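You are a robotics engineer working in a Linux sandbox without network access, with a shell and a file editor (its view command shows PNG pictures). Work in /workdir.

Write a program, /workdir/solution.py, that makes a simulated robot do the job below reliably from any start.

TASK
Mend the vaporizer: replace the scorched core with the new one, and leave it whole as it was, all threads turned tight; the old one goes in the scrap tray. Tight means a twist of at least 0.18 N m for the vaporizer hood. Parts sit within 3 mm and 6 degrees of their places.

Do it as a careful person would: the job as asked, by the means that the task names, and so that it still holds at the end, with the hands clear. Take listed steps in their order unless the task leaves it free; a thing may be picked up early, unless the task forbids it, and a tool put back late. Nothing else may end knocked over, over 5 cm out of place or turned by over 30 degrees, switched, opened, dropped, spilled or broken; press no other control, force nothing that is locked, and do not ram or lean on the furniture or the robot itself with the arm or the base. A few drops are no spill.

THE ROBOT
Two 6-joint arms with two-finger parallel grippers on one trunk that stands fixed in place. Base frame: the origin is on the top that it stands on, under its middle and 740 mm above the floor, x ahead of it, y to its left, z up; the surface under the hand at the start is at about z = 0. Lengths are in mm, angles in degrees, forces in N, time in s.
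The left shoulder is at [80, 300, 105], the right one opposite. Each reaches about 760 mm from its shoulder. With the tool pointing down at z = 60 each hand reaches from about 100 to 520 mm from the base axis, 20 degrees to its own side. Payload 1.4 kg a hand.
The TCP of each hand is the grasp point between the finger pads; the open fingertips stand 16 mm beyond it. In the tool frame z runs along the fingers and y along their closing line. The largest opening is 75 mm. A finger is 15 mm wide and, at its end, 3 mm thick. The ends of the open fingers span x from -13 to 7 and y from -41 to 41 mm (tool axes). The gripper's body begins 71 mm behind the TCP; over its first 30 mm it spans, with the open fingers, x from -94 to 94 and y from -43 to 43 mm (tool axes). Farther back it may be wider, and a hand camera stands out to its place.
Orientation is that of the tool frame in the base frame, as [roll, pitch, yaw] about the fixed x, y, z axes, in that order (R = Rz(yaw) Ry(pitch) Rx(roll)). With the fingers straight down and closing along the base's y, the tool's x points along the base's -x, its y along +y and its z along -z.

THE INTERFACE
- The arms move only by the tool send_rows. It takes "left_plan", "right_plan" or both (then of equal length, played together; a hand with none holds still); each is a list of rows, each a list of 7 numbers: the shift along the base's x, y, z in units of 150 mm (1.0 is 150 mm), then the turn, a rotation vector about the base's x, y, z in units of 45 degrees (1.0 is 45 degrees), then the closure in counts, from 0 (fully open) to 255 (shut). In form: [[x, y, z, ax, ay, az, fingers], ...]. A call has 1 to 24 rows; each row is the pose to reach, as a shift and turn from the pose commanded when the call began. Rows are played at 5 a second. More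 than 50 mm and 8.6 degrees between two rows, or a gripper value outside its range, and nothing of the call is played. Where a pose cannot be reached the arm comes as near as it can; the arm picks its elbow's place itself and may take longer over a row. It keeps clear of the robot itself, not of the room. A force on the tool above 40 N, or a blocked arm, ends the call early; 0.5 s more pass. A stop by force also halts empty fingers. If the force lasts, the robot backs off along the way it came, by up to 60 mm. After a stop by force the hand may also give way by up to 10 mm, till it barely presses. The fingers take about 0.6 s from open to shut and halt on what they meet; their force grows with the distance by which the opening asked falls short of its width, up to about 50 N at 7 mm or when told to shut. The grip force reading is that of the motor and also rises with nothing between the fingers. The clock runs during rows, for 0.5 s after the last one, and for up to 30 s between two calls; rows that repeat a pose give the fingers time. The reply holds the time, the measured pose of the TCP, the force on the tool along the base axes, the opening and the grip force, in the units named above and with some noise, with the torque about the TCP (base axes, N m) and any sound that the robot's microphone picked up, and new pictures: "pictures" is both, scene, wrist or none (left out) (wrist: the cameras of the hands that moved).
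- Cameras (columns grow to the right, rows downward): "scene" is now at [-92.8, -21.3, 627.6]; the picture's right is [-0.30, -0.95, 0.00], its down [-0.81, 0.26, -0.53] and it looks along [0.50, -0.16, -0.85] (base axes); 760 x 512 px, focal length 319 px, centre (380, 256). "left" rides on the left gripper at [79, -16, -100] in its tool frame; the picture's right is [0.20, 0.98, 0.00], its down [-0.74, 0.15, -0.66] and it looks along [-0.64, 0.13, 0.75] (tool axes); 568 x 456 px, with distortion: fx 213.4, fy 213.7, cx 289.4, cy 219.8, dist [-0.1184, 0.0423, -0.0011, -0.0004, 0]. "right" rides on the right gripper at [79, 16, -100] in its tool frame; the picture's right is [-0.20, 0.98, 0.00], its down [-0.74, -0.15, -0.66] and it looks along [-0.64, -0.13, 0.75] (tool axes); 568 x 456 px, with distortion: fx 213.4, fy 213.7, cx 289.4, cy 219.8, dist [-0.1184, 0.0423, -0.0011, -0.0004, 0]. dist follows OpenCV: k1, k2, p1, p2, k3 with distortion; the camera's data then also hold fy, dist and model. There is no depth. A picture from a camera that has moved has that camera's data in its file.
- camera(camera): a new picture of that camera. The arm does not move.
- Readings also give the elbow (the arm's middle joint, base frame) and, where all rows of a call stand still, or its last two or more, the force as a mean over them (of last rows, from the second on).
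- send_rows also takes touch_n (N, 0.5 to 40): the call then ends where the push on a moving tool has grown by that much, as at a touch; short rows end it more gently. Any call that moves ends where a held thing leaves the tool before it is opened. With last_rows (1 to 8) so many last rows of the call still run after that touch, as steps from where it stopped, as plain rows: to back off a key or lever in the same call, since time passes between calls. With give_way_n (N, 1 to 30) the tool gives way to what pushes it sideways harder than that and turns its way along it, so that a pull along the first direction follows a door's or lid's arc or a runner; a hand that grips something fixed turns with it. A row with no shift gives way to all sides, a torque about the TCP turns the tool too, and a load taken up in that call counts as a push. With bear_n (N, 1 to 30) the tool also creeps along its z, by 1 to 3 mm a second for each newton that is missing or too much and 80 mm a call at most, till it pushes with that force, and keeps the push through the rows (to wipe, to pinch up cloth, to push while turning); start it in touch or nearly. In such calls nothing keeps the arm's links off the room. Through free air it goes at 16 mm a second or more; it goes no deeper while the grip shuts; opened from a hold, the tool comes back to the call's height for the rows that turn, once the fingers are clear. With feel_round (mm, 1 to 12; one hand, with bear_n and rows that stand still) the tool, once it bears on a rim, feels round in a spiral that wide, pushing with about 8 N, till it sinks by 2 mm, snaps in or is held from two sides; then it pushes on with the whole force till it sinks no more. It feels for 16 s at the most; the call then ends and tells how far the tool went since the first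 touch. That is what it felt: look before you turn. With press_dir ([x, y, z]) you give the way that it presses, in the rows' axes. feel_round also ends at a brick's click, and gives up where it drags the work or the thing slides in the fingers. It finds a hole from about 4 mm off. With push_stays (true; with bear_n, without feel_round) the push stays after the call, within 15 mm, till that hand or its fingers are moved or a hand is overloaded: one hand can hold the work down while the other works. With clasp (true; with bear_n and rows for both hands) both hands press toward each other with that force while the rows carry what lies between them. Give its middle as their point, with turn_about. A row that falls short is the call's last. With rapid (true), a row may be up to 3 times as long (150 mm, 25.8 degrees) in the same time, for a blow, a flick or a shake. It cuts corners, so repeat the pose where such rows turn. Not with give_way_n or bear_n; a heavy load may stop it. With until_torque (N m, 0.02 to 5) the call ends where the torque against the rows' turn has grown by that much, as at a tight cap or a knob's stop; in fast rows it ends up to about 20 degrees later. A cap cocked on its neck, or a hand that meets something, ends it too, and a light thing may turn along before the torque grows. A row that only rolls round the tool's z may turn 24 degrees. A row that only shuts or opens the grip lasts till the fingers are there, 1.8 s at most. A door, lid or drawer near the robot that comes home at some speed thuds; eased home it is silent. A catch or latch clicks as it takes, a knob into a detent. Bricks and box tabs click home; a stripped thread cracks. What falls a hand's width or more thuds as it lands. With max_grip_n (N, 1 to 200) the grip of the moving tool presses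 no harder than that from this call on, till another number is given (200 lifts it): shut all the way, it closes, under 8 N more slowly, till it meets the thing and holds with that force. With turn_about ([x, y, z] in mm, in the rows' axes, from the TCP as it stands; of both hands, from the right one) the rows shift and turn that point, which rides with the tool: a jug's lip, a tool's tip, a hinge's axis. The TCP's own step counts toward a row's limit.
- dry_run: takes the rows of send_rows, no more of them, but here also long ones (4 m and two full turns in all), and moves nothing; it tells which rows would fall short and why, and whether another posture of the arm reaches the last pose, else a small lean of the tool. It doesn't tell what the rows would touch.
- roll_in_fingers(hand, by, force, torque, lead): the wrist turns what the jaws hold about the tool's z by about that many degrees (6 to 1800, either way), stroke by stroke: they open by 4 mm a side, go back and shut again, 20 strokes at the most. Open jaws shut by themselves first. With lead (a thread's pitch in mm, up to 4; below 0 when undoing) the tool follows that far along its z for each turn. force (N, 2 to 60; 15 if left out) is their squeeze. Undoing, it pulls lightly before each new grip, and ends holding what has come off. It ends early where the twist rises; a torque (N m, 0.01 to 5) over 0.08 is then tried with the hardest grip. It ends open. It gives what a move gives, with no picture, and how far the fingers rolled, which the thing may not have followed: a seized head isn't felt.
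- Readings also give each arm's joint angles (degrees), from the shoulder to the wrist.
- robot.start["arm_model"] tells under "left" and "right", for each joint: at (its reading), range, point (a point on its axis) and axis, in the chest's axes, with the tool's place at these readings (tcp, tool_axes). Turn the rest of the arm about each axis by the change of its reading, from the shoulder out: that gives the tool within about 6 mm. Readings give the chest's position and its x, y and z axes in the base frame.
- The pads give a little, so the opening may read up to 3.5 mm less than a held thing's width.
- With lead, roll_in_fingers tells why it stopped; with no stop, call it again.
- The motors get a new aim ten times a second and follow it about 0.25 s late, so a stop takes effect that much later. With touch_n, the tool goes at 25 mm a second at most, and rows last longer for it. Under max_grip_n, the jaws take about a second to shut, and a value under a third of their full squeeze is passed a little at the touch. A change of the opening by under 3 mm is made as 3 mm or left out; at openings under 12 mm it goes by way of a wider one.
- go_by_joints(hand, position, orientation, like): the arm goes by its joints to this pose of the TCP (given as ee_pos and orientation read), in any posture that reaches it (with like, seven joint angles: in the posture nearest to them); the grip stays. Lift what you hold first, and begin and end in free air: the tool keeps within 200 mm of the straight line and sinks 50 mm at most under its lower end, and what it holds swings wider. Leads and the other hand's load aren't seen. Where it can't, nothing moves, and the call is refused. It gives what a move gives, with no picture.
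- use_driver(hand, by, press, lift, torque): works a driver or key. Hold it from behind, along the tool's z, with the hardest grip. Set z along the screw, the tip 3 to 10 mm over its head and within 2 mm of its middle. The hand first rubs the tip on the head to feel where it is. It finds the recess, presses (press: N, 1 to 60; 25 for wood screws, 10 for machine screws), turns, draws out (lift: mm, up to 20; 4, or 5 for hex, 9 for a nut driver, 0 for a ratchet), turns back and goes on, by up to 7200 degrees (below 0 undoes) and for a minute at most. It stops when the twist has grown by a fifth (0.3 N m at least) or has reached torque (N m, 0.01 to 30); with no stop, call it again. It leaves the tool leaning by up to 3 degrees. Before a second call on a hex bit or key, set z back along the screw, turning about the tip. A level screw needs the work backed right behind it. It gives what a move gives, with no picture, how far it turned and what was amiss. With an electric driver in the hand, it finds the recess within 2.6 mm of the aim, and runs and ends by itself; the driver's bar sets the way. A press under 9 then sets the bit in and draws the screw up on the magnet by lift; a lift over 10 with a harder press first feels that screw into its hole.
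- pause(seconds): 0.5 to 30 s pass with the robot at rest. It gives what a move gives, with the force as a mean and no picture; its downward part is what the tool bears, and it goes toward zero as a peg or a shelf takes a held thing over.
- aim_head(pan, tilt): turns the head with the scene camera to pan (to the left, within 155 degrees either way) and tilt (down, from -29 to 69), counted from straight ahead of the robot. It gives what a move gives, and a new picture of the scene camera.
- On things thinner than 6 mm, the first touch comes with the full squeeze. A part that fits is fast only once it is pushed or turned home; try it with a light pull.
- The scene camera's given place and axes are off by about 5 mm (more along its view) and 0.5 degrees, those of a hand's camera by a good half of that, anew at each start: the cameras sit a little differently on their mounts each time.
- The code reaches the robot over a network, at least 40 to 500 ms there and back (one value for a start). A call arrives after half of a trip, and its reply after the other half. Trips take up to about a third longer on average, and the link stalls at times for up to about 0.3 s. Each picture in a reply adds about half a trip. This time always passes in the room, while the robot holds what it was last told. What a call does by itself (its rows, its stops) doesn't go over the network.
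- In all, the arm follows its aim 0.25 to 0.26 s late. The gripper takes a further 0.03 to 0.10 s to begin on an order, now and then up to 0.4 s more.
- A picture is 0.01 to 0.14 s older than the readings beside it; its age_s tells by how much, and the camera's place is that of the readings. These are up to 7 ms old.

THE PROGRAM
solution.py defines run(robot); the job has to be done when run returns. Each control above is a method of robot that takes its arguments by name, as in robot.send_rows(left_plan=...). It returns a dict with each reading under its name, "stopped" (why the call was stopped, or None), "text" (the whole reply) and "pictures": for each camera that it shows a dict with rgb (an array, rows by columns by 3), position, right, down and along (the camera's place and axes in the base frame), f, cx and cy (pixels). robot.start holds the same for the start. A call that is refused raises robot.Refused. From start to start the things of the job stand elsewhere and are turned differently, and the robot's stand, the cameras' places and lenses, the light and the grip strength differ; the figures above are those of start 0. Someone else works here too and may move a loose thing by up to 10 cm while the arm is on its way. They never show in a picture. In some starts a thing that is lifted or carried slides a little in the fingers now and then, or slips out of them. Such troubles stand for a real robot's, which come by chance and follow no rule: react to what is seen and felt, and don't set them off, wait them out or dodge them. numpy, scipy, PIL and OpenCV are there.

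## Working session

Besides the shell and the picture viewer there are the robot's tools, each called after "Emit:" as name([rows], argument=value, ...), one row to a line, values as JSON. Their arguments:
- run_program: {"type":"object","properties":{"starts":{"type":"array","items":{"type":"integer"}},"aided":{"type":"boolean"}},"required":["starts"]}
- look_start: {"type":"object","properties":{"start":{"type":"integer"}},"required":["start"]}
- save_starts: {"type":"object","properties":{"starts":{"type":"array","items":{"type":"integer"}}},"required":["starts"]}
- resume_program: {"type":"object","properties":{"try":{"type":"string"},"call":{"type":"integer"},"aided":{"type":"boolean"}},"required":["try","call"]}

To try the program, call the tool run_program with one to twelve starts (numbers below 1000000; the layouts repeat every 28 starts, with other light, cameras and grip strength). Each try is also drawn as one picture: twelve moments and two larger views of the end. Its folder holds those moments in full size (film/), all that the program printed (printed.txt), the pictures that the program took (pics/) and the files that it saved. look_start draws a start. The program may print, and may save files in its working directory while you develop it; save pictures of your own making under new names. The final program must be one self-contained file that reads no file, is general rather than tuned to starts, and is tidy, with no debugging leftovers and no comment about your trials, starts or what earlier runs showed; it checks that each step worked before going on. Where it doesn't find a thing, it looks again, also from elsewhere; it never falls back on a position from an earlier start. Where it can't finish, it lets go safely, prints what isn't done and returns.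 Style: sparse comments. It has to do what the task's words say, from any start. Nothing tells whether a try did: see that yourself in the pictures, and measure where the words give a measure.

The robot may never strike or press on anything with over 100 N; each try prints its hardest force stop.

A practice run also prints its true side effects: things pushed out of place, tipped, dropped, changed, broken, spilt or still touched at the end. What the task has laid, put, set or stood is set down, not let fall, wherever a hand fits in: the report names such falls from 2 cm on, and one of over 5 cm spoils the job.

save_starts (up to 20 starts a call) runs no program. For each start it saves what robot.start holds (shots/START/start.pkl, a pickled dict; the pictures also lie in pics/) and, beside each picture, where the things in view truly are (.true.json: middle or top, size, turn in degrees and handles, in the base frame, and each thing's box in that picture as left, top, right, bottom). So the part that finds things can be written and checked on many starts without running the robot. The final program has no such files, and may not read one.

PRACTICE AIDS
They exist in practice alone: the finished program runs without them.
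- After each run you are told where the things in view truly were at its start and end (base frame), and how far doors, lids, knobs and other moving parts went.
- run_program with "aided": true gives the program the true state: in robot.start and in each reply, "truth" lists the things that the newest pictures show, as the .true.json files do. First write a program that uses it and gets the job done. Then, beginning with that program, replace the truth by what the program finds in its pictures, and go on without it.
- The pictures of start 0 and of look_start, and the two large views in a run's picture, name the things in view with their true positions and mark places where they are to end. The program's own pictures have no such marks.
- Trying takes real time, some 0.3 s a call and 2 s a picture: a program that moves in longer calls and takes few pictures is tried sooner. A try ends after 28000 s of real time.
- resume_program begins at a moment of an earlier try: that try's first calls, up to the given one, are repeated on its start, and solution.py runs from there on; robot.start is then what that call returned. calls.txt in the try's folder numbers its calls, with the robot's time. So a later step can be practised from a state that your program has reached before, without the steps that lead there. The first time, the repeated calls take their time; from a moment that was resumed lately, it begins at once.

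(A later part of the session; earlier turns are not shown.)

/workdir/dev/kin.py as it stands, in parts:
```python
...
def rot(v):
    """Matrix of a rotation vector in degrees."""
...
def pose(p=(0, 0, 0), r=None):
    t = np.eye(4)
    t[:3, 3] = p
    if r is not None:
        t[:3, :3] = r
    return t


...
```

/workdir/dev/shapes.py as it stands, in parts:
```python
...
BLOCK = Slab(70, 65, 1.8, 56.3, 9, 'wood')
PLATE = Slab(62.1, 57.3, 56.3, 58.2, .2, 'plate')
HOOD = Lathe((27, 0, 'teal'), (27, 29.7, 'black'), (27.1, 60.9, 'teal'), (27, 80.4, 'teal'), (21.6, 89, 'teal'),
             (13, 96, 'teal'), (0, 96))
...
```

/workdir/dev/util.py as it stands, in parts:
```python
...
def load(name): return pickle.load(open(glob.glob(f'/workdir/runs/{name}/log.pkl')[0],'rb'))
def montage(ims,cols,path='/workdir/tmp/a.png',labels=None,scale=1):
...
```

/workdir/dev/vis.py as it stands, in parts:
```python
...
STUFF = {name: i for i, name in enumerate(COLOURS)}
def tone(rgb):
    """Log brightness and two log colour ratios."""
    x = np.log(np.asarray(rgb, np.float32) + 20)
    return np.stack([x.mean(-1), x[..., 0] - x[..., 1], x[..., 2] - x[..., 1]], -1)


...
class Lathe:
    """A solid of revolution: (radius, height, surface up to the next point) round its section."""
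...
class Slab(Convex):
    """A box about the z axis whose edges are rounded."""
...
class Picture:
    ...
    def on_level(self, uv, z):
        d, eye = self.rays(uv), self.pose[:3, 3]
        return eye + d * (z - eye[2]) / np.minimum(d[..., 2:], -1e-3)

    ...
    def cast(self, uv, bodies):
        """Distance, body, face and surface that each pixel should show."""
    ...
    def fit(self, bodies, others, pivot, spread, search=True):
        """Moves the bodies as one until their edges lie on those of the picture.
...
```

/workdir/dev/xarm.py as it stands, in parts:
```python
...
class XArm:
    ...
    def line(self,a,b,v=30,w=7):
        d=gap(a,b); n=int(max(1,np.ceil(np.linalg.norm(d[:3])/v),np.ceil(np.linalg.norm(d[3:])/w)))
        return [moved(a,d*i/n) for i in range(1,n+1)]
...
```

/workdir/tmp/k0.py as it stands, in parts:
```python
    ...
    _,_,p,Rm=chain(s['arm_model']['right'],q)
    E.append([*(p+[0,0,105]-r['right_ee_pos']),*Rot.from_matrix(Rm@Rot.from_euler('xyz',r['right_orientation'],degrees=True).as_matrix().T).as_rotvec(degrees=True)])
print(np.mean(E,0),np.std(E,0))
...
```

Emit:
run_program(starts=[8,0,20], aided=true)

```text
start 8: the program ran to its end; ended at 97 s after 51 calls; force stops 0; side effects: none; picture: runs/010_start8/film.png
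truly, at the start (base frame, mm): desk vaporizer middle [281.0, -132.0, 38.0], turned -93.0 degrees; new core middle [404.0, -218.0, 20.0], turned -66.0 degrees; mouthpiece middle [281.0, -132.0, 173.0], turned -93.0 degrees; vaporizer hood middle [281.0, -132.0, 110.0], turned -93.0 degrees; scrap tray inside top [457.0, -376.0, 4.0], turned -104.0 degrees; scrap tray middle [457.0, -376.0, 11.0], turned -104.0 degrees; tissue box middle [670.0, -330.0, 63.0], turned -71.0 degrees; leaflet middle [610.0, 51.0, 133.0], turned -97.0 degrees; vape box middle [670.0, -540.0, 11.0], turned -56.0 degrees
truly, at the end (base frame, mm): desk vaporizer middle [274.0, -132.0, 38.0], turned -107.0 degrees; new core middle [404.0, -218.0, 20.0], turned -66.0 degrees; mouthpiece middle [275.0, -132.0, 173.0], turned -64.0 degrees; vaporizer hood middle [274.0, -132.0, 110.0], turned -64.0 degrees; scrap tray inside top [457.0, -376.0, 4.0], turned -104.0 degrees; leaflet middle [610.0, 51.0, 133.0], turned -97.0 degrees; scrap tray middle [457.0, -376.0, 11.0], turned -104.0 degrees; tissue box middle [670.0, -330.0, 63.0], turned -71.0 degrees
  >> 20 at 20.7 lagq [-0.82  0.79 -0.75 -1.15  0.12 -0.32] M [-0.47 -0.53 -0.03] F [-5.   2.5  0.3] [274.0, -132.0] -107.0 -65.0 [62.0, 158.0]
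51  [ 273.4 -134.5  139.3] lag [-10.2  -0.5  -1.1   0.7] F [0.2 0.  0. ] Mz -0.01 w 69.9 0.1

start 0: the program ran to its end; ended at 109 s after 51 calls; force stops 0; side effects: none; picture: runs/010_start0/film.png
truly, at the start (base frame, mm): desk vaporizer middle [279.0, -105.0, 38.0], turned -161.0 degrees; new core middle [371.0, -286.0, 20.0], turned 101.0 degrees; mouthpiece middle [279.0, -105.0, 173.0], turned -161.0 degrees; vaporizer hood middle [279.0, -105.0, 110.0], turned -161.0 degrees; scrap tray inside top [445.0, -443.0, 4.0], turned -128.0 degrees; scrap tray middle [445.0, -443.0, 11.0], turned -128.0 degrees; tissue box middle [620.0, -380.0, 63.0], turned -71.0 degrees; leaflet middle [541.0, 87.0, 133.0], turned -86.0 degrees; vape box middle [620.0, -590.0, 11.0], turned -56.0 degrees
truly, at the end (base frame, mm): desk vaporizer middle [270.0, -107.0, 38.0], turned -171.0 degrees; new core middle [371.0, -286.0, 20.0], turned 101.0 degrees; mouthpiece middle [271.0, -107.0, 173.0], turned -128.0 degrees; vaporizer hood middle [270.0, -107.0, 110.0], turned -128.0 degrees; scrap tray inside top [445.0, -443.0, 4.0], turned -128.0 degrees; leaflet middle [541.0, 87.0, 133.0], turned -86.0 degrees; scrap tray middle [445.0, -443.0, 11.0], turned -128.0 degrees; tissue box middle [620.0, -380.0, 63.0], turned -71.0 degrees
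  >> 20 at 20.7 lagq [-1.01  0.34 -0.54 -0.65 -0.15 -0.43] M [-0.29 -0.76 -0.05] F [-6.1  2.1 -0.3] [271.0, -107.0] -171.0 -128.0 [62.0, 159.0]
51  [ 271.5 -106.8  138.2] lag [-7.9  1.1 -1.7  0.8] F [0.6 1.3 0.3] Mz 0.01 w 69.7 0.0

start 20: the program ran to its end; ended at 105 s after 51 calls; force stops 0; side effects: none; picture: runs/010_start20/film.png
truly, at the start (base frame, mm): desk vaporizer middle [337.0, -125.0, 38.0], turned -143.0 degrees; new core middle [433.0, -318.0, 20.0], turned 87.0 degrees; mouthpiece middle [337.0, -125.0, 173.0], turned -143.0 degrees; vaporizer hood middle [337.0, -125.0, 110.0], turned -143.0 degrees; leaflet middle [591.0, 107.0, 133.0], turned -91.0 degrees; scrap tray middle [184.0, -427.0, 11.0], turned -153.0 degrees; tissue box middle [670.0, -430.0, 63.0], turned -71.0 degrees
truly, at the end (base frame, mm): desk vaporizer middle [331.0, -123.0, 38.0], turned -157.0 degrees; new core middle [433.0, -318.0, 20.0], turned 87.0 degrees; mouthpiece middle [332.0, -122.0, 173.0], turned -116.0 degrees; vaporizer hood middle [331.0, -123.0, 110.0], turned -116.0 degrees; leaflet middle [591.0, 107.0, 133.0], turned -91.0 degrees; scrap tray middle [184.0, -427.0, 11.0], turned -153.0 degrees
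  >> 20 at 20.6 lagq [-0.96  0.51 -0.6  -0.25 -0.08 -0.54] M [-0.51 -0.24 -0.03] F [-2.9  3.1  1.2] [331.0, -123.0] -157.0 -116.0 [62.0, 158.0]
51  [ 332.9 -127.9  138.8] lag [-4.1 -0.9 -0.8 -0.3] F [-0.3 -0.2  0.2] Mz -0.05 w 69.6 0.1
```

```bash
cd /workdir && grep -h ">>\|heard\|stopped" runs/010_start8/out.txt | cut -c1-170; for s in 0 20; do echo; grep -h ">>\|heard\|stopped" runs/010_start$s/out.txt | sed -E 's/lagq \[.* (\S+) *\] M/lag6 \1 M/; s/F \[[^]]*\]//' | awk 'NR>12 && NR<34'; done
```

```text
  >> 1 at 0.2 lagq [-0.27 -0.59  0.76 -0.62 -0.71 -1.27] M [-0.16 -0.09 -0.2 ] F [-0.2  2.2 -0.4] [281.0, -132.0] -93.0 -93.0 [62.0, 158.0]
  >> 2 at 0.4 lagq [-0.33 -0.56  0.67 -0.54 -0.87 -1.99] M [-0.25 -0.16 -0.31] F [-0.4  2.1 -0.3] [281.0, -132.0] -93.0 -93.0 [62.0, 158.0]
  >> 3 at 1.4 lagq [-0.4  -0.54  0.67 -0.56 -0.83 -1.94] M [-0.45 -0.27 -0.32] F [-0.7  2.6  1.3] [281.0, -132.0] -93.0 -92.0 [62.0, 158.0]
  >> 4 at 2.3 lagq [-0.39 -0.46  0.59 -0.44 -0.85 -2.03] M [-0.33 -0.22 -0.31] F [-1.2  3.1  2.5] [281.0, -132.0] -93.0 -91.0 [62.0, 158.0]
  >> 6 at 4.1 lagq [-0.41 -0.46  0.56 -0.39 -0.9  -2.25] M [-0.31 -0.22 -0.32] F [-0.9  2.4  2.7] [281.0, -132.0] -93.0 -89.0 [62.0, 158.0]
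  >> 8 at 6.1 lagq [-0.46 -0.35  0.43 -0.14 -0.97 -2.32] M [-0.15 -0.07 -0.38] F [-0.9  2.   2.9] [281.0, -132.0] -93.0 -87.0 [62.0, 158.0]
  >> 12 at 10.6 lagq [-0.43  0.    0.15  0.39 -0.81 -1.85] M [-0.07 -0.19 -0.25] F [-2.1  0.7 -0.1] [281.0, -132.0] -93.0 -82.0 [62.0, 158.0]
  >> 16 at 14.6 lagq [-0.35  0.55 -0.55  0.6  -0.66 -1.83] M [-0.13 -0.06 -0.2 ] F [-1.6  1.6  1.5] [281.0, -132.0] -93.0 -78.0 [62.0, 158.0]
  >> 24 at 22.9 lagq [-0.28  0.64 -0.79  0.73 -0.45 -1.48] M [-0.12  0.11 -0.12] F [-2.6  0.3  0. ] [281.0, -132.0] -93.0 -70.0 [62.0, 158.0]
  >> 32 at 31.4 lagq [-0.23  0.6  -0.75  0.73 -0.21 -0.94] M [ 0.14  0.1  -0.09] F [-1.4 -0.4  0.9] [281.0, -132.0] -93.0 -62.0 [62.0, 158.0]
  >> 45 at 44.8 lagq [-0.26  0.39 -0.53  0.5  -0.12 -0.63] M [-0.13  0.01 -0.08] F [-1.4  0.9  0.1] [281.0, -132.0] -93.0 -48.0 [62.0, 158.0]
  >> 32 at 32.4 lagq [-0.09 -0.38  0.56 -0.43  0.5   0.68] M [-0.03 -0.33  0.04] F [ 0.2  0.3 -0.1] [281.0, -132.0] -93.0 -60.0 [62.0, 158.0]
  >> 24 at 24.3 lagq [ 0.1  -0.38  0.57 -0.44  0.37  0.51] M [0.05 0.36 0.11] F [ 2.8 -0.1  1.9] [281.0, -132.0] -93.0 -68.0 [62.0, 158.0]
  >> 20 at 20.3 lagq [ 0.12 -0.29  0.43 -0.29  0.34  0.54] M [0.07 0.37 0.13] F [ 3.6 -0.3  0.7] [281.0, -132.0] -93.0 -72.0 [62.0, 158.0]
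  >> 16 at 17.0 lagq [ 0.2  -0.45  0.59 -0.48  0.57  1.23] M [0.15 0.14 0.16] F [ 2.1 -0.2 -0.7] [281.0, -132.0] -93.0 -75.0 [62.0, 158.0]
  >> 12 at 13.2 lagq [ 0.21 -0.53  0.68 -0.6   0.66  1.46] M [0.12 0.35 0.22] F [ 2.8 -0.2  2.7] [281.0, -132.0] -93.0 -79.0 [62.0, 158.0]
  >> 10 at 11.1 lagq [ 0.19 -0.53  0.68 -0.57  0.59  1.35] M [0.14 0.15 0.22] F [ 1.8 -0.4  1.3] [281.0, -132.0] -93.0 -81.0 [62.0, 158.0]
  >> 8 at 9.2 lagq [ 0.13 -0.62  0.78 -0.66  0.56  1.41] M [0.23 0.24 0.29] F [ 2.1 -0.6  2. ] [281.0, -132.0] -93.0 -83.0 [62.0, 158.0]
  >> 6 at 7.7 lagq [ 0.31 -0.06  0.18 -0.05  0.91  1.94] M [0.17 0.23 0.3 ] F [ 1.8 -1.   0.2] [281.0, -132.0] -93.0 -84.0 [62.0, 158.0]
  >> 4 at 5.9 lagq [ 0.25  0.31 -0.42  0.28  0.91  2.13] M [0.18 0.05 0.29] F [ 0.3 -1.5 -0.3] [281.0, -132.0] -93.0 -86.0 [62.0, 158.0]
  >> 2 at 3.7 lagq [ 0.21 -0.09  0.27  0.11  0.78  1.89] M [0.18 0.16 0.29] F [ 1.6 -1.1  0.2] [281.0, -132.0] -93.0 -88.0 [62.0, 158.0]
  >> 0 at 1.5 lagq [ 0.2  -0.24  0.41  0.23  0.67  1.7 ] M [0.28 0.31 0.32] F [ 3.1 -1.   0.8] [281.0, -132.0] -93.0 -90.0 [62.0, 158.0]
  >> -2 at -0.1 lagq [ 0.33 -0.12  0.39  0.35  0.92  2.21] M [-0.02 -0.06  0.32] F [ 1.2 -0.9  0.1] [281.0, -132.0] -93.0 -92.0 [62.0, 158.0]
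  >> -4 at -2.1 lagq [0.29 0.02 0.34 0.52 0.87 2.19] M [0.18 0.17 0.39] F [ 1.8 -1.2 -1.1] [281.0, -132.0] -93.0 -93.0 [62.0, 158.0]
  >> -6 at -3.1 lagq [0.42 0.27 0.15 0.46 1.35 3.26] M [ 0.1  -0.04  0.45] F [-0.5 -1.7  3.6] [281.0, -132.0] -93.0 -93.0 [62.0, 158.0]
  >> -8 at -4.7 lagq [ 0.33  0.38 -0.07  0.27  1.34  3.56] M [0.19 0.06 0.56] F [-0.7 -3.2  1.7] [281.0, -132.0] -93.0 -93.0 [62.0, 158.0]
  >> -10 at -5.8 lagq [ 0.19  0.37 -0.09  0.19  1.42  4.38] M [0.41 0.23 0.79] F [ 0.3 -2.8  0.5] [281.0, -132.0] -93.0 -93.0 [62.0, 158.0]
  >> -13 at -8.1 lagq [ 0.15  0.26 -0.01 -0.26  1.59  5.  ] M [0.26 0.17 0.84] F [ 1.8 -3.7  0.7] [280.0, -133.0] -95.0 -95.0 [62.0, 158.0]
  >> -16 at -10.3 lagq [ 0.14  0.43  0.47 -0.88  1.94  5.76] M [0.22 0.19 0.91] F [ 0.3 -3.1  2.5] [279.0, -133.0] -96.0 -96.0 [62.0, 158.0]
  >> -20 at -13.8 lagq [ 0.03  0.54 -0.14 -0.79  2.04  6.04] M [0.2  0.11 0.99] F [-0.7 -2.7  1.3] [277.0, -132.0] -99.0 -99.0 [62.0, 158.0]
  >> -25 at -19.1 lagq [-0.08  0.58 -0.59 -0.34  2.02  5.67] M [0.28 0.14 0.92] F [-0.2 -3.   0.5] [275.0, -132.0] -103.0 -103.0 [62.0, 158.0]
  >> -30 at -23.8 lagq [-0.15  0.26 -0.29 -0.55  2.29  6.02] M [0.   0.09 0.88] F [-1.3 -2.   0.2] [275.0, -131.0] -107.0 -107.0 [62.0, 158.0]
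  >> -28 at -23.8 lagq [-0.53 -0.47  0.71 -1.45  1.61  3.96] M [-0.02  0.15  0.66] F [0.6 0.3 1.9] [275.0, -131.0] -107.0 -107.0 [62.0, 158.0]
  >> -26 at -23.6 lagq [-0.57 -0.56  0.82 -1.74  1.11  2.09] M [-0.33  0.04  0.41] F [0.  3.5 2.4] [275.0, -131.0] -107.0 -107.0 [62.0, 158.0]
  >> -24 at -23.2 lagq [-0.68 -0.43  0.69 -1.73  0.67 -0.1 ] M [-0.68 -0.08 -0.07] F [-2.1  4.9  3.1] [275.0, -131.0] -107.0 -107.0 [62.0, 158.0]
  >> -22 at -22.4 lagq [-0.67 -0.27  0.54 -1.68  0.01 -1.41] M [-0.83 -0.04 -0.23] F [-2.2  5.   2.2] [275.0, -132.0] -107.0 -107.0 [62.0, 158.0]
  >> -20 at -20.4 lagq [-0.74 -0.07  0.37 -1.56  0.15 -1.4 ] M [-0.92 -0.03 -0.27] F [-1.9  5.2  3. ] [274.0, -132.0] -107.0 -105.0 [62.0, 158.0]
  >> -16 at -17.2 lagq [-0.87 -0.01  0.61 -1.89 -0.19 -2.31] M [-0.42 -0.11 -0.31] F [-2.4  3.   1.7] [274.0, -132.0] -107.0 -102.0 [62.0, 158.0]
  >> -12 at -12.9 lagq [-0.87 -0.26  0.59 -1.82 -0.14 -2.01] M [-0.53 -0.06 -0.28] F [-1.9  3.8  2.9] [274.0, -132.0] -107.0 -98.0 [62.0, 158.0]
  >> -6 at -6.5 lagq [-0.92 -0.14  0.46 -1.64 -0.15 -1.57] M [-0.5  -0.27 -0.23] F [-2.8  4.2  1.4] [274.0, -132.0] -107.0 -92.0 [62.0, 158.0]
  >> 0 at 0.3 lagq [-0.91  0.37  0.56 -1.72  0.   -0.82] M [-0.51 -0.21 -0.11] F [-2.6  2.9  5.8] [274.0, -132.0] -107.0 -85.0 [62.0, 158.0]
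  >> 10 at 10.4 lagq [-1.04  0.59  0.28 -1.49 -0.18 -0.76] M [-0.44 -0.24 -0.04] F [-3.1  2.8  4.8] [274.0, -132.0] -107.0 -75.0 [62.0, 158.0]
  >> 20 at 20.7 lagq [-0.82  0.79 -0.75 -1.15  0.12 -0.32] M [-0.47 -0.53 -0.03] F [-5.   2.5  0.3] [274.0, -132.0] -107.0 -65.0 [62.0, 158.0]

  >> 24 at 24.6 lag6 0.72 M [ 0.08 -0.08  0.11]  [279.0, -105.0] -161.0 -137.0 [62.0, 158.0]
  >> 20 at 20.8 lag6 0.93 M [-0.07  0.2   0.16]  [279.0, -105.0] -161.0 -141.0 [62.0, 158.0]
  >> 16 at 17.1 lag6 1.3 M [-0.08  0.12  0.13]  [279.0, -105.0] -161.0 -144.0 [62.0, 158.0]
  >> 12 at 13.1 lag6 1.26 M [0.02 0.23 0.21]  [279.0, -105.0] -161.0 -148.0 [62.0, 158.0]
  >> 10 at 11.4 lag6 1.61 M [0.12 0.01 0.24]  [279.0, -105.0] -161.0 -150.0 [62.0, 158.0]
  >> 8 at 9.8 lag6 1.99 M [ 0.07 -0.1   0.24]  [279.0, -105.0] -161.0 -151.0 [62.0, 158.0]
  >> 6 at 7.9 lag6 2.1 M [ 0.16 -0.03  0.27]  [279.0, -105.0] -161.0 -153.0 [62.0, 158.0]
  >> 4 at 6.2 lag6 2.41 M [0.12 0.03 0.3 ]  [279.0, -105.0] -161.0 -155.0 [62.0, 158.0]
  >> 2 at 4.1 lag6 2.27 M [0.03 0.2  0.29]  [279.0, -105.0] -161.0 -157.0 [62.0, 158.0]
  >> 0 at 1.9 lag6 2.11 M [0.19 0.03 0.32]  [279.0, -105.0] -161.0 -159.0 [62.0, 158.0]
  >> -2 at 0.1 lag6 2.38 M [ 0.05 -0.04  0.33]  [279.0, -105.0] -161.0 -161.0 [62.0, 158.0]
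  >> -4 at -0.6 lag6 3.61 M [0.22 0.17 0.61]  [279.0, -105.0] -161.0 -161.0 [62.0, 158.0]
  >> -6 at -1.9 lag6 4.32 M [0.17 0.2  0.7 ]  [279.0, -105.0] -161.0 -161.0 [62.0, 158.0]
  >> -8 at -3.6 lag6 4.57 M [0.07 0.1  0.7 ]  [279.0, -105.0] -161.0 -161.0 [62.0, 158.0]
  >> -10 at -7.3 lag6 2.88 M [0.14 0.25 0.43]  [279.0, -105.0] -161.0 -161.0 [62.0, 158.0]
  >> -13 at -10.7 lag6 2.64 M [ 0.08 -0.04  0.33]  [279.0, -105.0] -161.0 -161.0 [62.0, 158.0]
  >> -16 at -11.9 lag6 4.38 M [0.23 0.12 0.71]  [278.0, -105.0] -162.0 -162.0 [62.0, 158.0]
  >> -20 at -14.4 lag6 5.91 M [0.28 0.09 0.86]  [277.0, -106.0] -164.0 -164.0 [62.0, 158.0]
  >> -25 at -19.5 lag6 5.41 M [0.08 0.16 0.88]  [274.0, -106.0] -169.0 -169.0 [62.0, 158.0]
  >> -30 at -24.6 lag6 5.3 M [0.22 0.11 0.89]  [272.0, -105.0] -173.0 -173.0 [62.0, 158.0]
  >> -28 at -24.5 lag6 3.31 M [-0.07  0.15  0.65]  [272.0, -105.0] -173.0 -173.0 [62.0, 158.0]

  >> 24 at 24.2 lag6 0.53 M [0.17 0.16 0.1 ]  [337.0, -125.0] -143.0 -118.0 [62.0, 158.0]
  >> 20 at 20.9 lag6 1.18 M [ 0.09 -0.03  0.12]  [337.0, -125.0] -143.0 -122.0 [62.0, 158.0]
  >> 16 at 16.7 lag6 1.07 M [0.16 0.11 0.18]  [337.0, -125.0] -143.0 -126.0 [62.0, 158.0]
  >> 12 at 12.7 lag6 1. M [0.33 0.21 0.26]  [337.0, -125.0] -143.0 -129.0 [62.0, 158.0]
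  >> 10 at 10.9 lag6 1.19 M [0.27 0.2  0.27]  [337.0, -125.0] -143.0 -131.0 [62.0, 158.0]
  >> 8 at 9.4 lag6 1.66 M [0.12 0.26 0.28]  [337.0, -125.0] -143.0 -133.0 [62.0, 158.0]
  >> 6 at 7.4 lag6 1.72 M [0.3  0.1  0.29]  [337.0, -125.0] -143.0 -135.0 [62.0, 158.0]
  >> 4 at 5.7 lag6 1.99 M [0.05 0.07 0.3 ]  [337.0, -125.0] -143.0 -136.0 [62.0, 158.0]
  >> 2 at 3.8 lag6 2.13 M [0.08 0.03 0.33]  [337.0, -125.0] -143.0 -138.0 [62.0, 158.0]
  >> 0 at 1.7 lag6 1.98 M [0.16 0.04 0.34]  [337.0, -125.0] -143.0 -140.0 [62.0, 158.0]
  >> -2 at -0.4 lag6 1.82 M [0.19 0.03 0.29]  [337.0, -125.0] -143.0 -142.0 [62.0, 158.0]
  >> -4 at -2.1 lag6 2.14 M [0.13 0.12 0.33]  [337.0, -125.0] -143.0 -143.0 [62.0, 158.0]
  >> -6 at -4.0 lag6 2.21 M [0.22 0.18 0.35]  [337.0, -125.0] -143.0 -143.0 [62.0, 158.0]
  >> -8 at -5.5 lag6 2.75 M [0.26 0.28 0.4 ]  [337.0, -125.0] -143.0 -143.0 [62.0, 158.0]
  >> -10 at -5.8 lag6 4.45 M [0.21 0.14 0.69]  [337.0, -125.0] -143.0 -143.0 [62.0, 158.0]
  >> -13 at -8.0 lag6 4.96 M [0.38 0.17 0.9 ]  [335.0, -125.0] -144.0 -144.0 [62.0, 158.0]
  >> -16 at -10.4 lag6 5.56 M [0.19 0.21 0.93]  [334.0, -124.0] -146.0 -146.0 [62.0, 158.0]
  >> -20 at -14.2 lag6 5.61 M [0.08 0.05 0.93]  [332.0, -123.0] -150.0 -150.0 [62.0, 158.0]
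  >> -25 at -19.1 lag6 5.64 M [0.2  0.04 0.99]  [331.0, -123.0] -153.0 -153.0 [62.0, 158.0]
  >> -30 at -24.3 lag6 5.46 M [0.06 0.03 0.91]  [331.0, -123.0] -157.0 -157.0 [62.0, 158.0]
  >> -28 at -24.2 lag6 3.52 M [ 0.   -0.01  0.57]  [331.0, -123.0] -157.0 -157.0 [62.0, 158.0]
```

```bash
cd /workdir
python3 -c "
import sys;sys.path.insert(0,'dev')
from util import *
ims=[]
for n in range(28):
    T={}
    for f in glob.glob(f'shots/{n}/pics/*.true.json'):
        for t in json.load(open(f))['things']: T[t['name']]=t
    g=lambda k:(*[int(x) for x in T[k]['centre'][:2]],int(T[k]['yaw'])) if k in T else None
    print(n,'V',g('desk vaporizer'),'C',g('new core'),'T',g('scrap tray'),'L',g('leaflet'),[ (k[:6],g(k)[:2]) for k in T if k not in('desk vaporizer','new core','scrap tray','leaflet','scrap tray inside','vaporizer hood','mouthpiece')])
for n in (2,18,27,21,10,7):
    ims.append(pickle.load(open(f'shots/{n}/start.pkl','rb'))['pictures']['scene']['rgb'])
montage(ims,3,labels=(2,18,27,21,10,7),scale=.75)
"
```

```text
0 V (279, -105, -161) C (371, -286, 101) T (445, -443, -128) L (541, 87, -86) [('tissue', (620, -380)), ('vape b', (620, -590))]
1 V (286, -140, -153) C (401, -274, -57) T (417, -390, 7) L (562, 132, -70) [('tissue', (670, -430))]
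2 V (403, 181, -105) C (259, 128, -161) T (348, -134, -134) L (614, 415, -86) [('vape b', (670, -340)), ('tissue', (670, -130))]
3 V (290, -146, -114) C (224, -322, 88) T (344, -415, -166) L (529, 103, -85) [('tissue', (670, -430))]
4 V (182, -177, -78) C (315, -31, -176) T (230, -413, -77) L (529, 182, -78) [('tissue', (620, -380)), ('vape b', (620, -590))]
5 V (247, -109, -145) C (405, -88, -81) T (414, -356, -108) L (585, 61, -89) [('tissue', (670, -330)), ('vape b', (670, -540))]
6 V (243, -171, -132) C None T (464, -513, -116) L (495, 186, -75) [('tissue', (670, -430))]
7 V (305, -177, 9) C (468, -396, 54) T (541, -284, 132) L (457, 68, -49) [('tissue', (778, -184))]
8 V (281, -132, -93) C (404, -218, -66) T (457, -376, -104) L (610, 51, -97) [('tissue', (670, -330)), ('vape b', (670, -540))]
9 V (305, -175, -148) C (394, -336, -81) T (341, -503, 113) L (605, -122, -84) [('tissue', (670, -530))]
10 V (217, 198, -86) C (404, -52, 82) T (439, -228, -87) L (599, 279, -87) [('vape b', (670, -340)), ('tissue', (670, -130))]
11 V (293, -172, -41) C (274, -307, -104) T (344, -490, 53) L (590, 15, -94) [('tissue', (670, -530))]
12 V (283, -93, -109) C (184, -340, -18) T (405, -281, -85) L (537, 283, -83) [('tissue', (670, -330)), ('vape b', (670, -540))]
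13 V (317, -137, -51) C (268, -311, -159) T (487, -389, -97) L (519, 208, -70) [('tissue', (670, -330)), ('vape b', (670, -540))]
14 V (246, -144, -121) C (453, -217, -177) T (328, -433, -153) L (554, 45, -87) [('tissue', (670, -430))]
15 V (341, -91, -69) C (256, -299, 89) T (426, -326, -89) L (566, 297, -91) [('tissue', (670, -330)), ('vape b', (670, -540))]
16 V (202, 192, -75) C (347, 213, 20) T (211, -86, -4) L (471, 573, -78) [('vape b', (570, -240)), ('tissue', (570, -30)), ('flower', (570, -590))]
17 V (349, -135, -107) C (439, -521, 63) T (262, -385, 27) L (590, -6, -91) [('tissue', (670, -530))]
18 V (358, 262, -60) C (408, 120, 125) T (441, -81, -106) L (587, 554, -94) [('vape b', (670, -240)), ('tissue', (670, -30)), ('flower', (670, -590))]
19 V (294, -165, -123) C (451, -136, -81) T (372, -387, 70) L (541, 148, -81) [('tissue', (670, -430))]
20 V (337, -125, -143) C (433, -318, 87) T (184, -427, -153) L (591, 107, -91) [('tissue', (670, -430))]
21 V (247, 272, -133) C (177, 131, -143) T (339, -127, -56) L (515, 480, -106) [('screen', (248, 272)), ('vape b', (620, -240)), ('tissue', (620, -30)), ('flower', (620, -590))]
22 V (305, -193, -89) C (397, -63, -74) T (373, -370, -33) L (572, 19, -94) [('tissue', (670, -430))]
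23 V (207, -99, -121) C (340, -45, 98) T (470, -389, -103) L (606, 123, -102) [('tissue', (670, -330)), ('vape b', (670, -540))]
24 V (271, -125, -76) C (258, -423, 40) T (465, -516, -121) L (516, 16, -103) [('tissue', (670, -430))]
25 V (266, -137, -121) C (302, -268, 178) T (365, -420, -59) L (542, 219, -83) [('tissue', (670, -330)), ('vape b', (670, -540))]
26 V (231, -139, -53) C (314, -283, 141) T (232, -421, -40) L (539, -26, -94) [('tissue', (620, -480))]
27 V (316, 325, -75) C (349, 149, 169) T (385, -134, -66) L (553, 492, -89) [('vape b', (670, -240)), ('tissue', (670, -30)), ('flower', (670, -590))]
```

View /workdir/tmp/a.png

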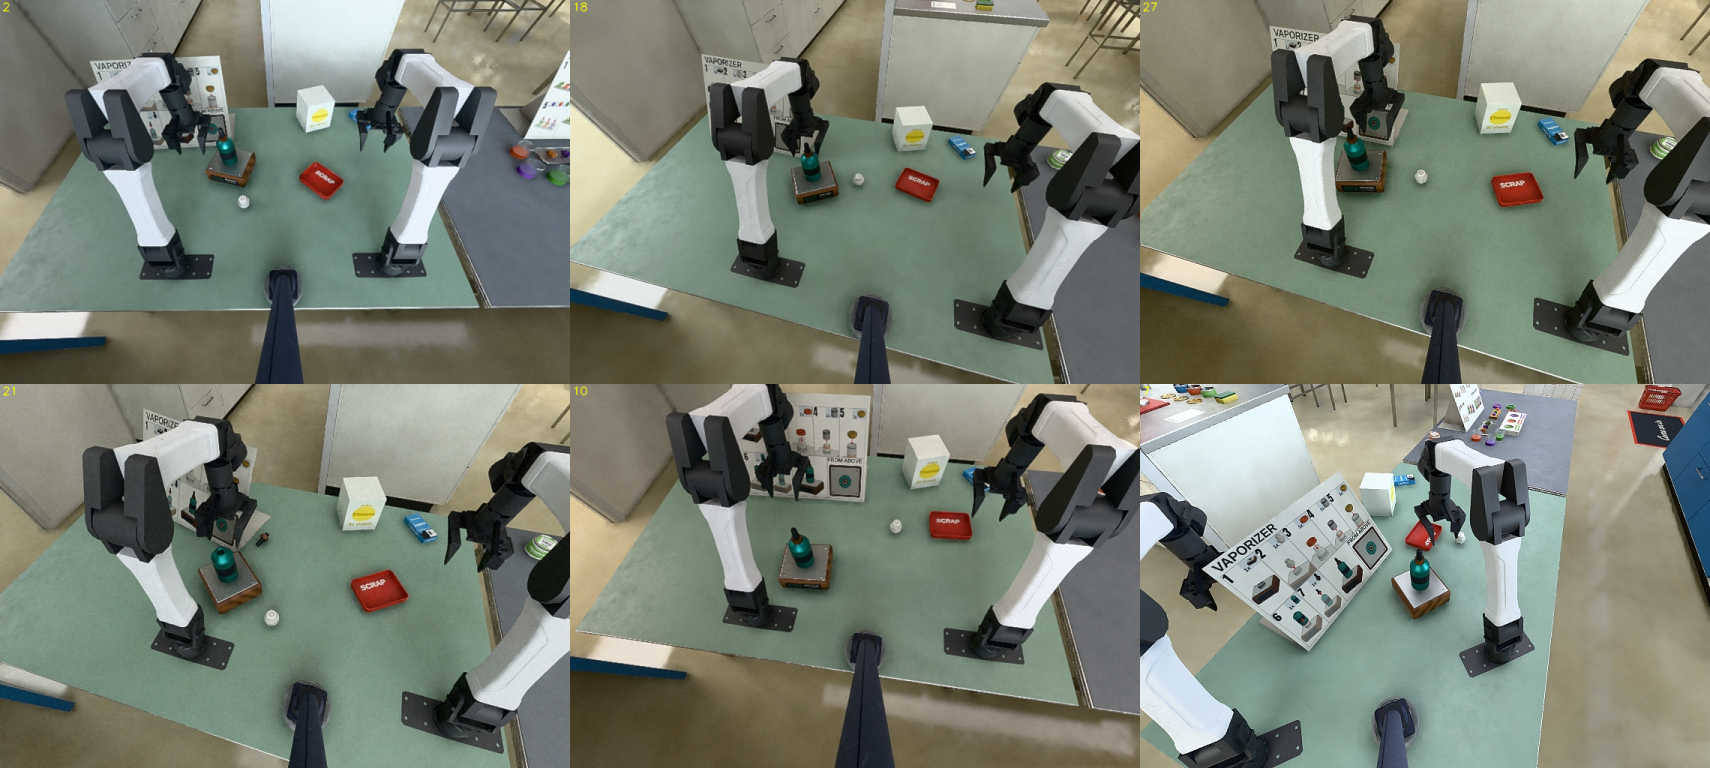

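```bash
cd /workdir && cat > tmp/col.py <<'E'
import sys;sys.path.insert(0,'dev')
from util import *
c='ceramic'
CORE=Lathe((0,0,c),(10.7,0,c),(12,1.8,c),(12,12,c),(18.5,12,c),(18.5,23,c),(12,23,c),(12,39.2,c),(10.7,41,c),(0,41))
TR=Slab(60,45,0,22,.5,'tray')
for n in range(0,40):
    s=pickle.load(open(f'shots/{n}/start.pkl','rb'));T={}
    if n in(2,7,10,16,18,21,27): print('   ',n,s['left_ee_pos'],s['right_ee_pos'])
    if n%2: continue
    for f in glob.glob(f'shots/{n}/pics/*.true.json'):
        for t in json.load(open(f))['things']: T[t['name']]=t
    P=lambda k:pose([*T[k]['centre'][:2],0],rot([0,0,T[k]['yaw']])) if k in T else pose([0,0,-500])
    V=P('desk vaporizer');line=f'{n} '
    for cam in('scene','right','left'):
        p=Picture(s['pictures'][cam])
        uv=np.mgrid[0:p.size[0]:2,0:p.size[1]:2].reshape(2,-1).T;g=p.on_level(uv,0);k=(g[:,0]>150)&(g[:,0]<520)&(abs(g[:,1])<560);uv=uv[k]
        B=[(BLOCK,V),(PLATE,V),(HOOD,V@pose([0,0,62]))];C=[(CORE,P('new core'))]
        if cam=='scene':
            m,f,_=p.fit(B,[],V[:3,3],[6,6,0,0,0,2]);B=[(a,m@b) for a,b in B]
            m,f,_=p.fit(C,[],C[0][1][:3,3],[6,6,0,0,0,0]);C=[(a,m@b) for a,b in C]
        _,_,_,st=p.cast(uv,B+C+[(TR,P('scrap tray'))]);t=tone(p.rgb[uv[:,1],uv[:,0]])
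        tt=t[st==0];tt=tt[(tt[:,0]>4.3)&(tt[:,1]+tt[:,2]<-.15)&(tt[:,1]<0.03)];t0=np.median(tt,0);line+=f'{cam[0]}{t0} '
        if cam=='scene':
            for k in('teal','wood','ceramic','tray'):
                if (st==STUFF[k]).any(): line+=f'{k[:4]}{np.median(t[st==STUFF[k]],0)-t0} '
    print(line.replace(' 0.',' .').replace('-0.','-.').replace('  ',' '))
E
python3 tmp/col.py 2>&1 | grep -v Warn
```

```text
0 s[ 4.82 -.05 -.21] teal[-.77 -.76 .03] wood[-.47 .42 -.2 ] cera[0.4 .16 .07] tray[-.51 1.02 -.15] r[ 5.03 -.13 -.17] l[ 4.93 -.11 -.17] 
    2 [396.2, 295.4, 115.3] [396.7, -295.4, 120.2]
2 s[ 4.91 -.2 -.08] teal[-.88 -1.05 .05] wood[-.63 .42 -.23] cera[0.48 .16 .08] tray[-.67 1.31 -.17] r[ 5.  -.21 -.08] l[ 4.83 -.23 -.07] 
4 s[ 4.89 -.14 -.15] teal[-.82 -.77 .05] wood[-.74 .44 -.28] cera[0.51 .16 .08] tray[0.7 .14 .14] r[ 4.99 -.16 -.11] l[ 4.93 -.15 -.13] 
6 s[ 5.12 -.14 -.13] teal[-1.02 -.93 .02] wood[-.69 .34 -.17] tray[-.39 .13 .1 ] r[ 5.27 -.14 -.12] l[ 5.38 -.12 -.13] 
    7 [397.1, 300.1, 114.8] [396.9, -295.7, 120.0]
8 s[ 4.97 -.11 -.18] teal[-.8 -.79 .05] wood[-.57 .33 -.11] cera[0.35 .13 .08] tray[-.6  1.15 -.16] r[ 4.91 -.13 -.16] l[ 4.91 -.14 -.15] 
    10 [397.5, 295.6, 118.2] [397.0, -296.0, 120.3]
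10 s[ 4.91 -.14 -.13] teal[-.91 -.86 .04] wood[-.67 .34 -.17] cera[0.35 .14 .08] tray[-.71 1.17 -.14] r[ 4.97 -.18 -.12] l[ 5.04 -.17 -.13] 
12 s[ 4.93 -.15 -.15] teal[-.87 -.84 .03] wood[-.71 .44 -.3 ] cera[0.12 .14 .1 ] tray[-.74 1.24 -.31] r[ 4.9 -.12 -.16] l[ 4.93 -.23 -.1 ] 
14 s[ 4.83 -.2 -.1 ] teal[-.7 -.67 .07] wood[-.4  .4 -.22] cera[0.52 .17 .08] tray[0.26 .17 .1 ] r[ 4.97 -.19 -.09] l[ 4.86 -.21 -.11] 
    16 [396.5, 295.9, 114.9] [397.2, -295.0, 120.1]
16 s[ 5.07 -.13 -.13] teal[-.9 -.87 .05] wood[-.46 .34 -.07] cera[0.09 .14 .05] tray[-.52 1.09 -.06] r[ 5.05 -.14 -.11] l[ 5.13 -.12 -.12] 
    18 [396.4, 296.7, 114.9] [398.2, -295.9, 119.9]
18 s[ 4.9 -.16 -.13] teal[-.95 -.94 .02] wood[-.78 .28 -.17] cera[0.21 .14 .06] tray[-.62 1.09 -.12] r[ 5.  -.12 -.14] l[ 4.91 -.12 -.13] 
20 s[ 5.12 -.13 -.14] teal[-.87 -.93 .03] wood[-.55 .46 -.28] cera[0.45 .14 .07] tray[0.49 .13 .14] r[ 5.03 -.11 -.16] l[ 4.77 -.15 -.13] 
    21 [305.4, 296.5, 131.9] [392.9, -295.5, 126.8]
22 s[ 4.73 -.15 -.15] teal[-.74 -.84 .07] wood[-.55 .38 -.16] cera[0.53 .16 .11] tray[-.6  1.27 -.25] r[ 4.99 -.11 -.14] l[ 4.81 -.1 -.19] 
24 s[ 5.05 -.16 -.1 ] teal[-.97 -.98 .03] wood[-.63 .39 -.16] cera[0.56 .16 .11] tray[-.17 .14 .1 ] r[ 5.07 -.17 -.09] l[ 5.01 -.18 -.08] 
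26 s[ 4.95 -.15 -.11] teal[-.87 -.84 .03] wood[-.64 .45 -.3 ] cera[0.18 .16 .05] tray[0.63 .14 .11] r[ 4.93 -.14 -.13] l[ 5.02 -.13 -.09] 
    27 [397.3, 295.9, 125.4] [397.7, -296.4, 117.3]
28 s[ 4.88 -.13 -.15] teal[-.97 -.84 .02] wood[-.81 .43 -.36] cera[0.22 .15 .07] tray[-.48 .84 -.09] r[ 5.12 -.22 -.09] l[ 4.96 -.14 -.13] 
30 s[ 5.1 -.15 -.1 ] teal[-1.09 -1.11 .01] wood[-.77 .4 -.31] cera[0.27 .15 .06] tray[-.5  1.02 -.03] r[ 5.23 -.14 -.11] l[ 5.25 -.14 -.13] 
32 s[ 5.14 -.19 -.14] teal[-1.01 -.88 .02] wood[-.83 .34 -.36] cera[0.32 .15 .09] tray[0.11 .17 .09] r[ 5.06 -.11 -.19] l[ 5.1 -.15 -.19] 
34 s[ 4.78 -.15 -.17] teal[-.64 -.71 .06] wood[-.44 .42 -.26] tray[0.22 .15 .14] r[ 4.94 -.09 -.16] l[ 4.78 -.17 -.11] 
36 s[ 5.04 -.17 -.12] teal[-1.02 -.97 .02] wood[-.82 .39 -.25] cera[0.2 .16 .05] tray[-.66 1.21 -.17] r[ 5.07 -.15 -.12] l[ 4.99 -.2 -.09] 
38 s[ 5.07 -.18 -.11] teal[-.85 -.95 .06] wood[-.56 .38 -.14] cera[0.48 .16 .07] tray[-.76 1.29 -.17] r[ 5.15 -.2 -.09] l[ 4.97 -.18 -.1 ] 
```

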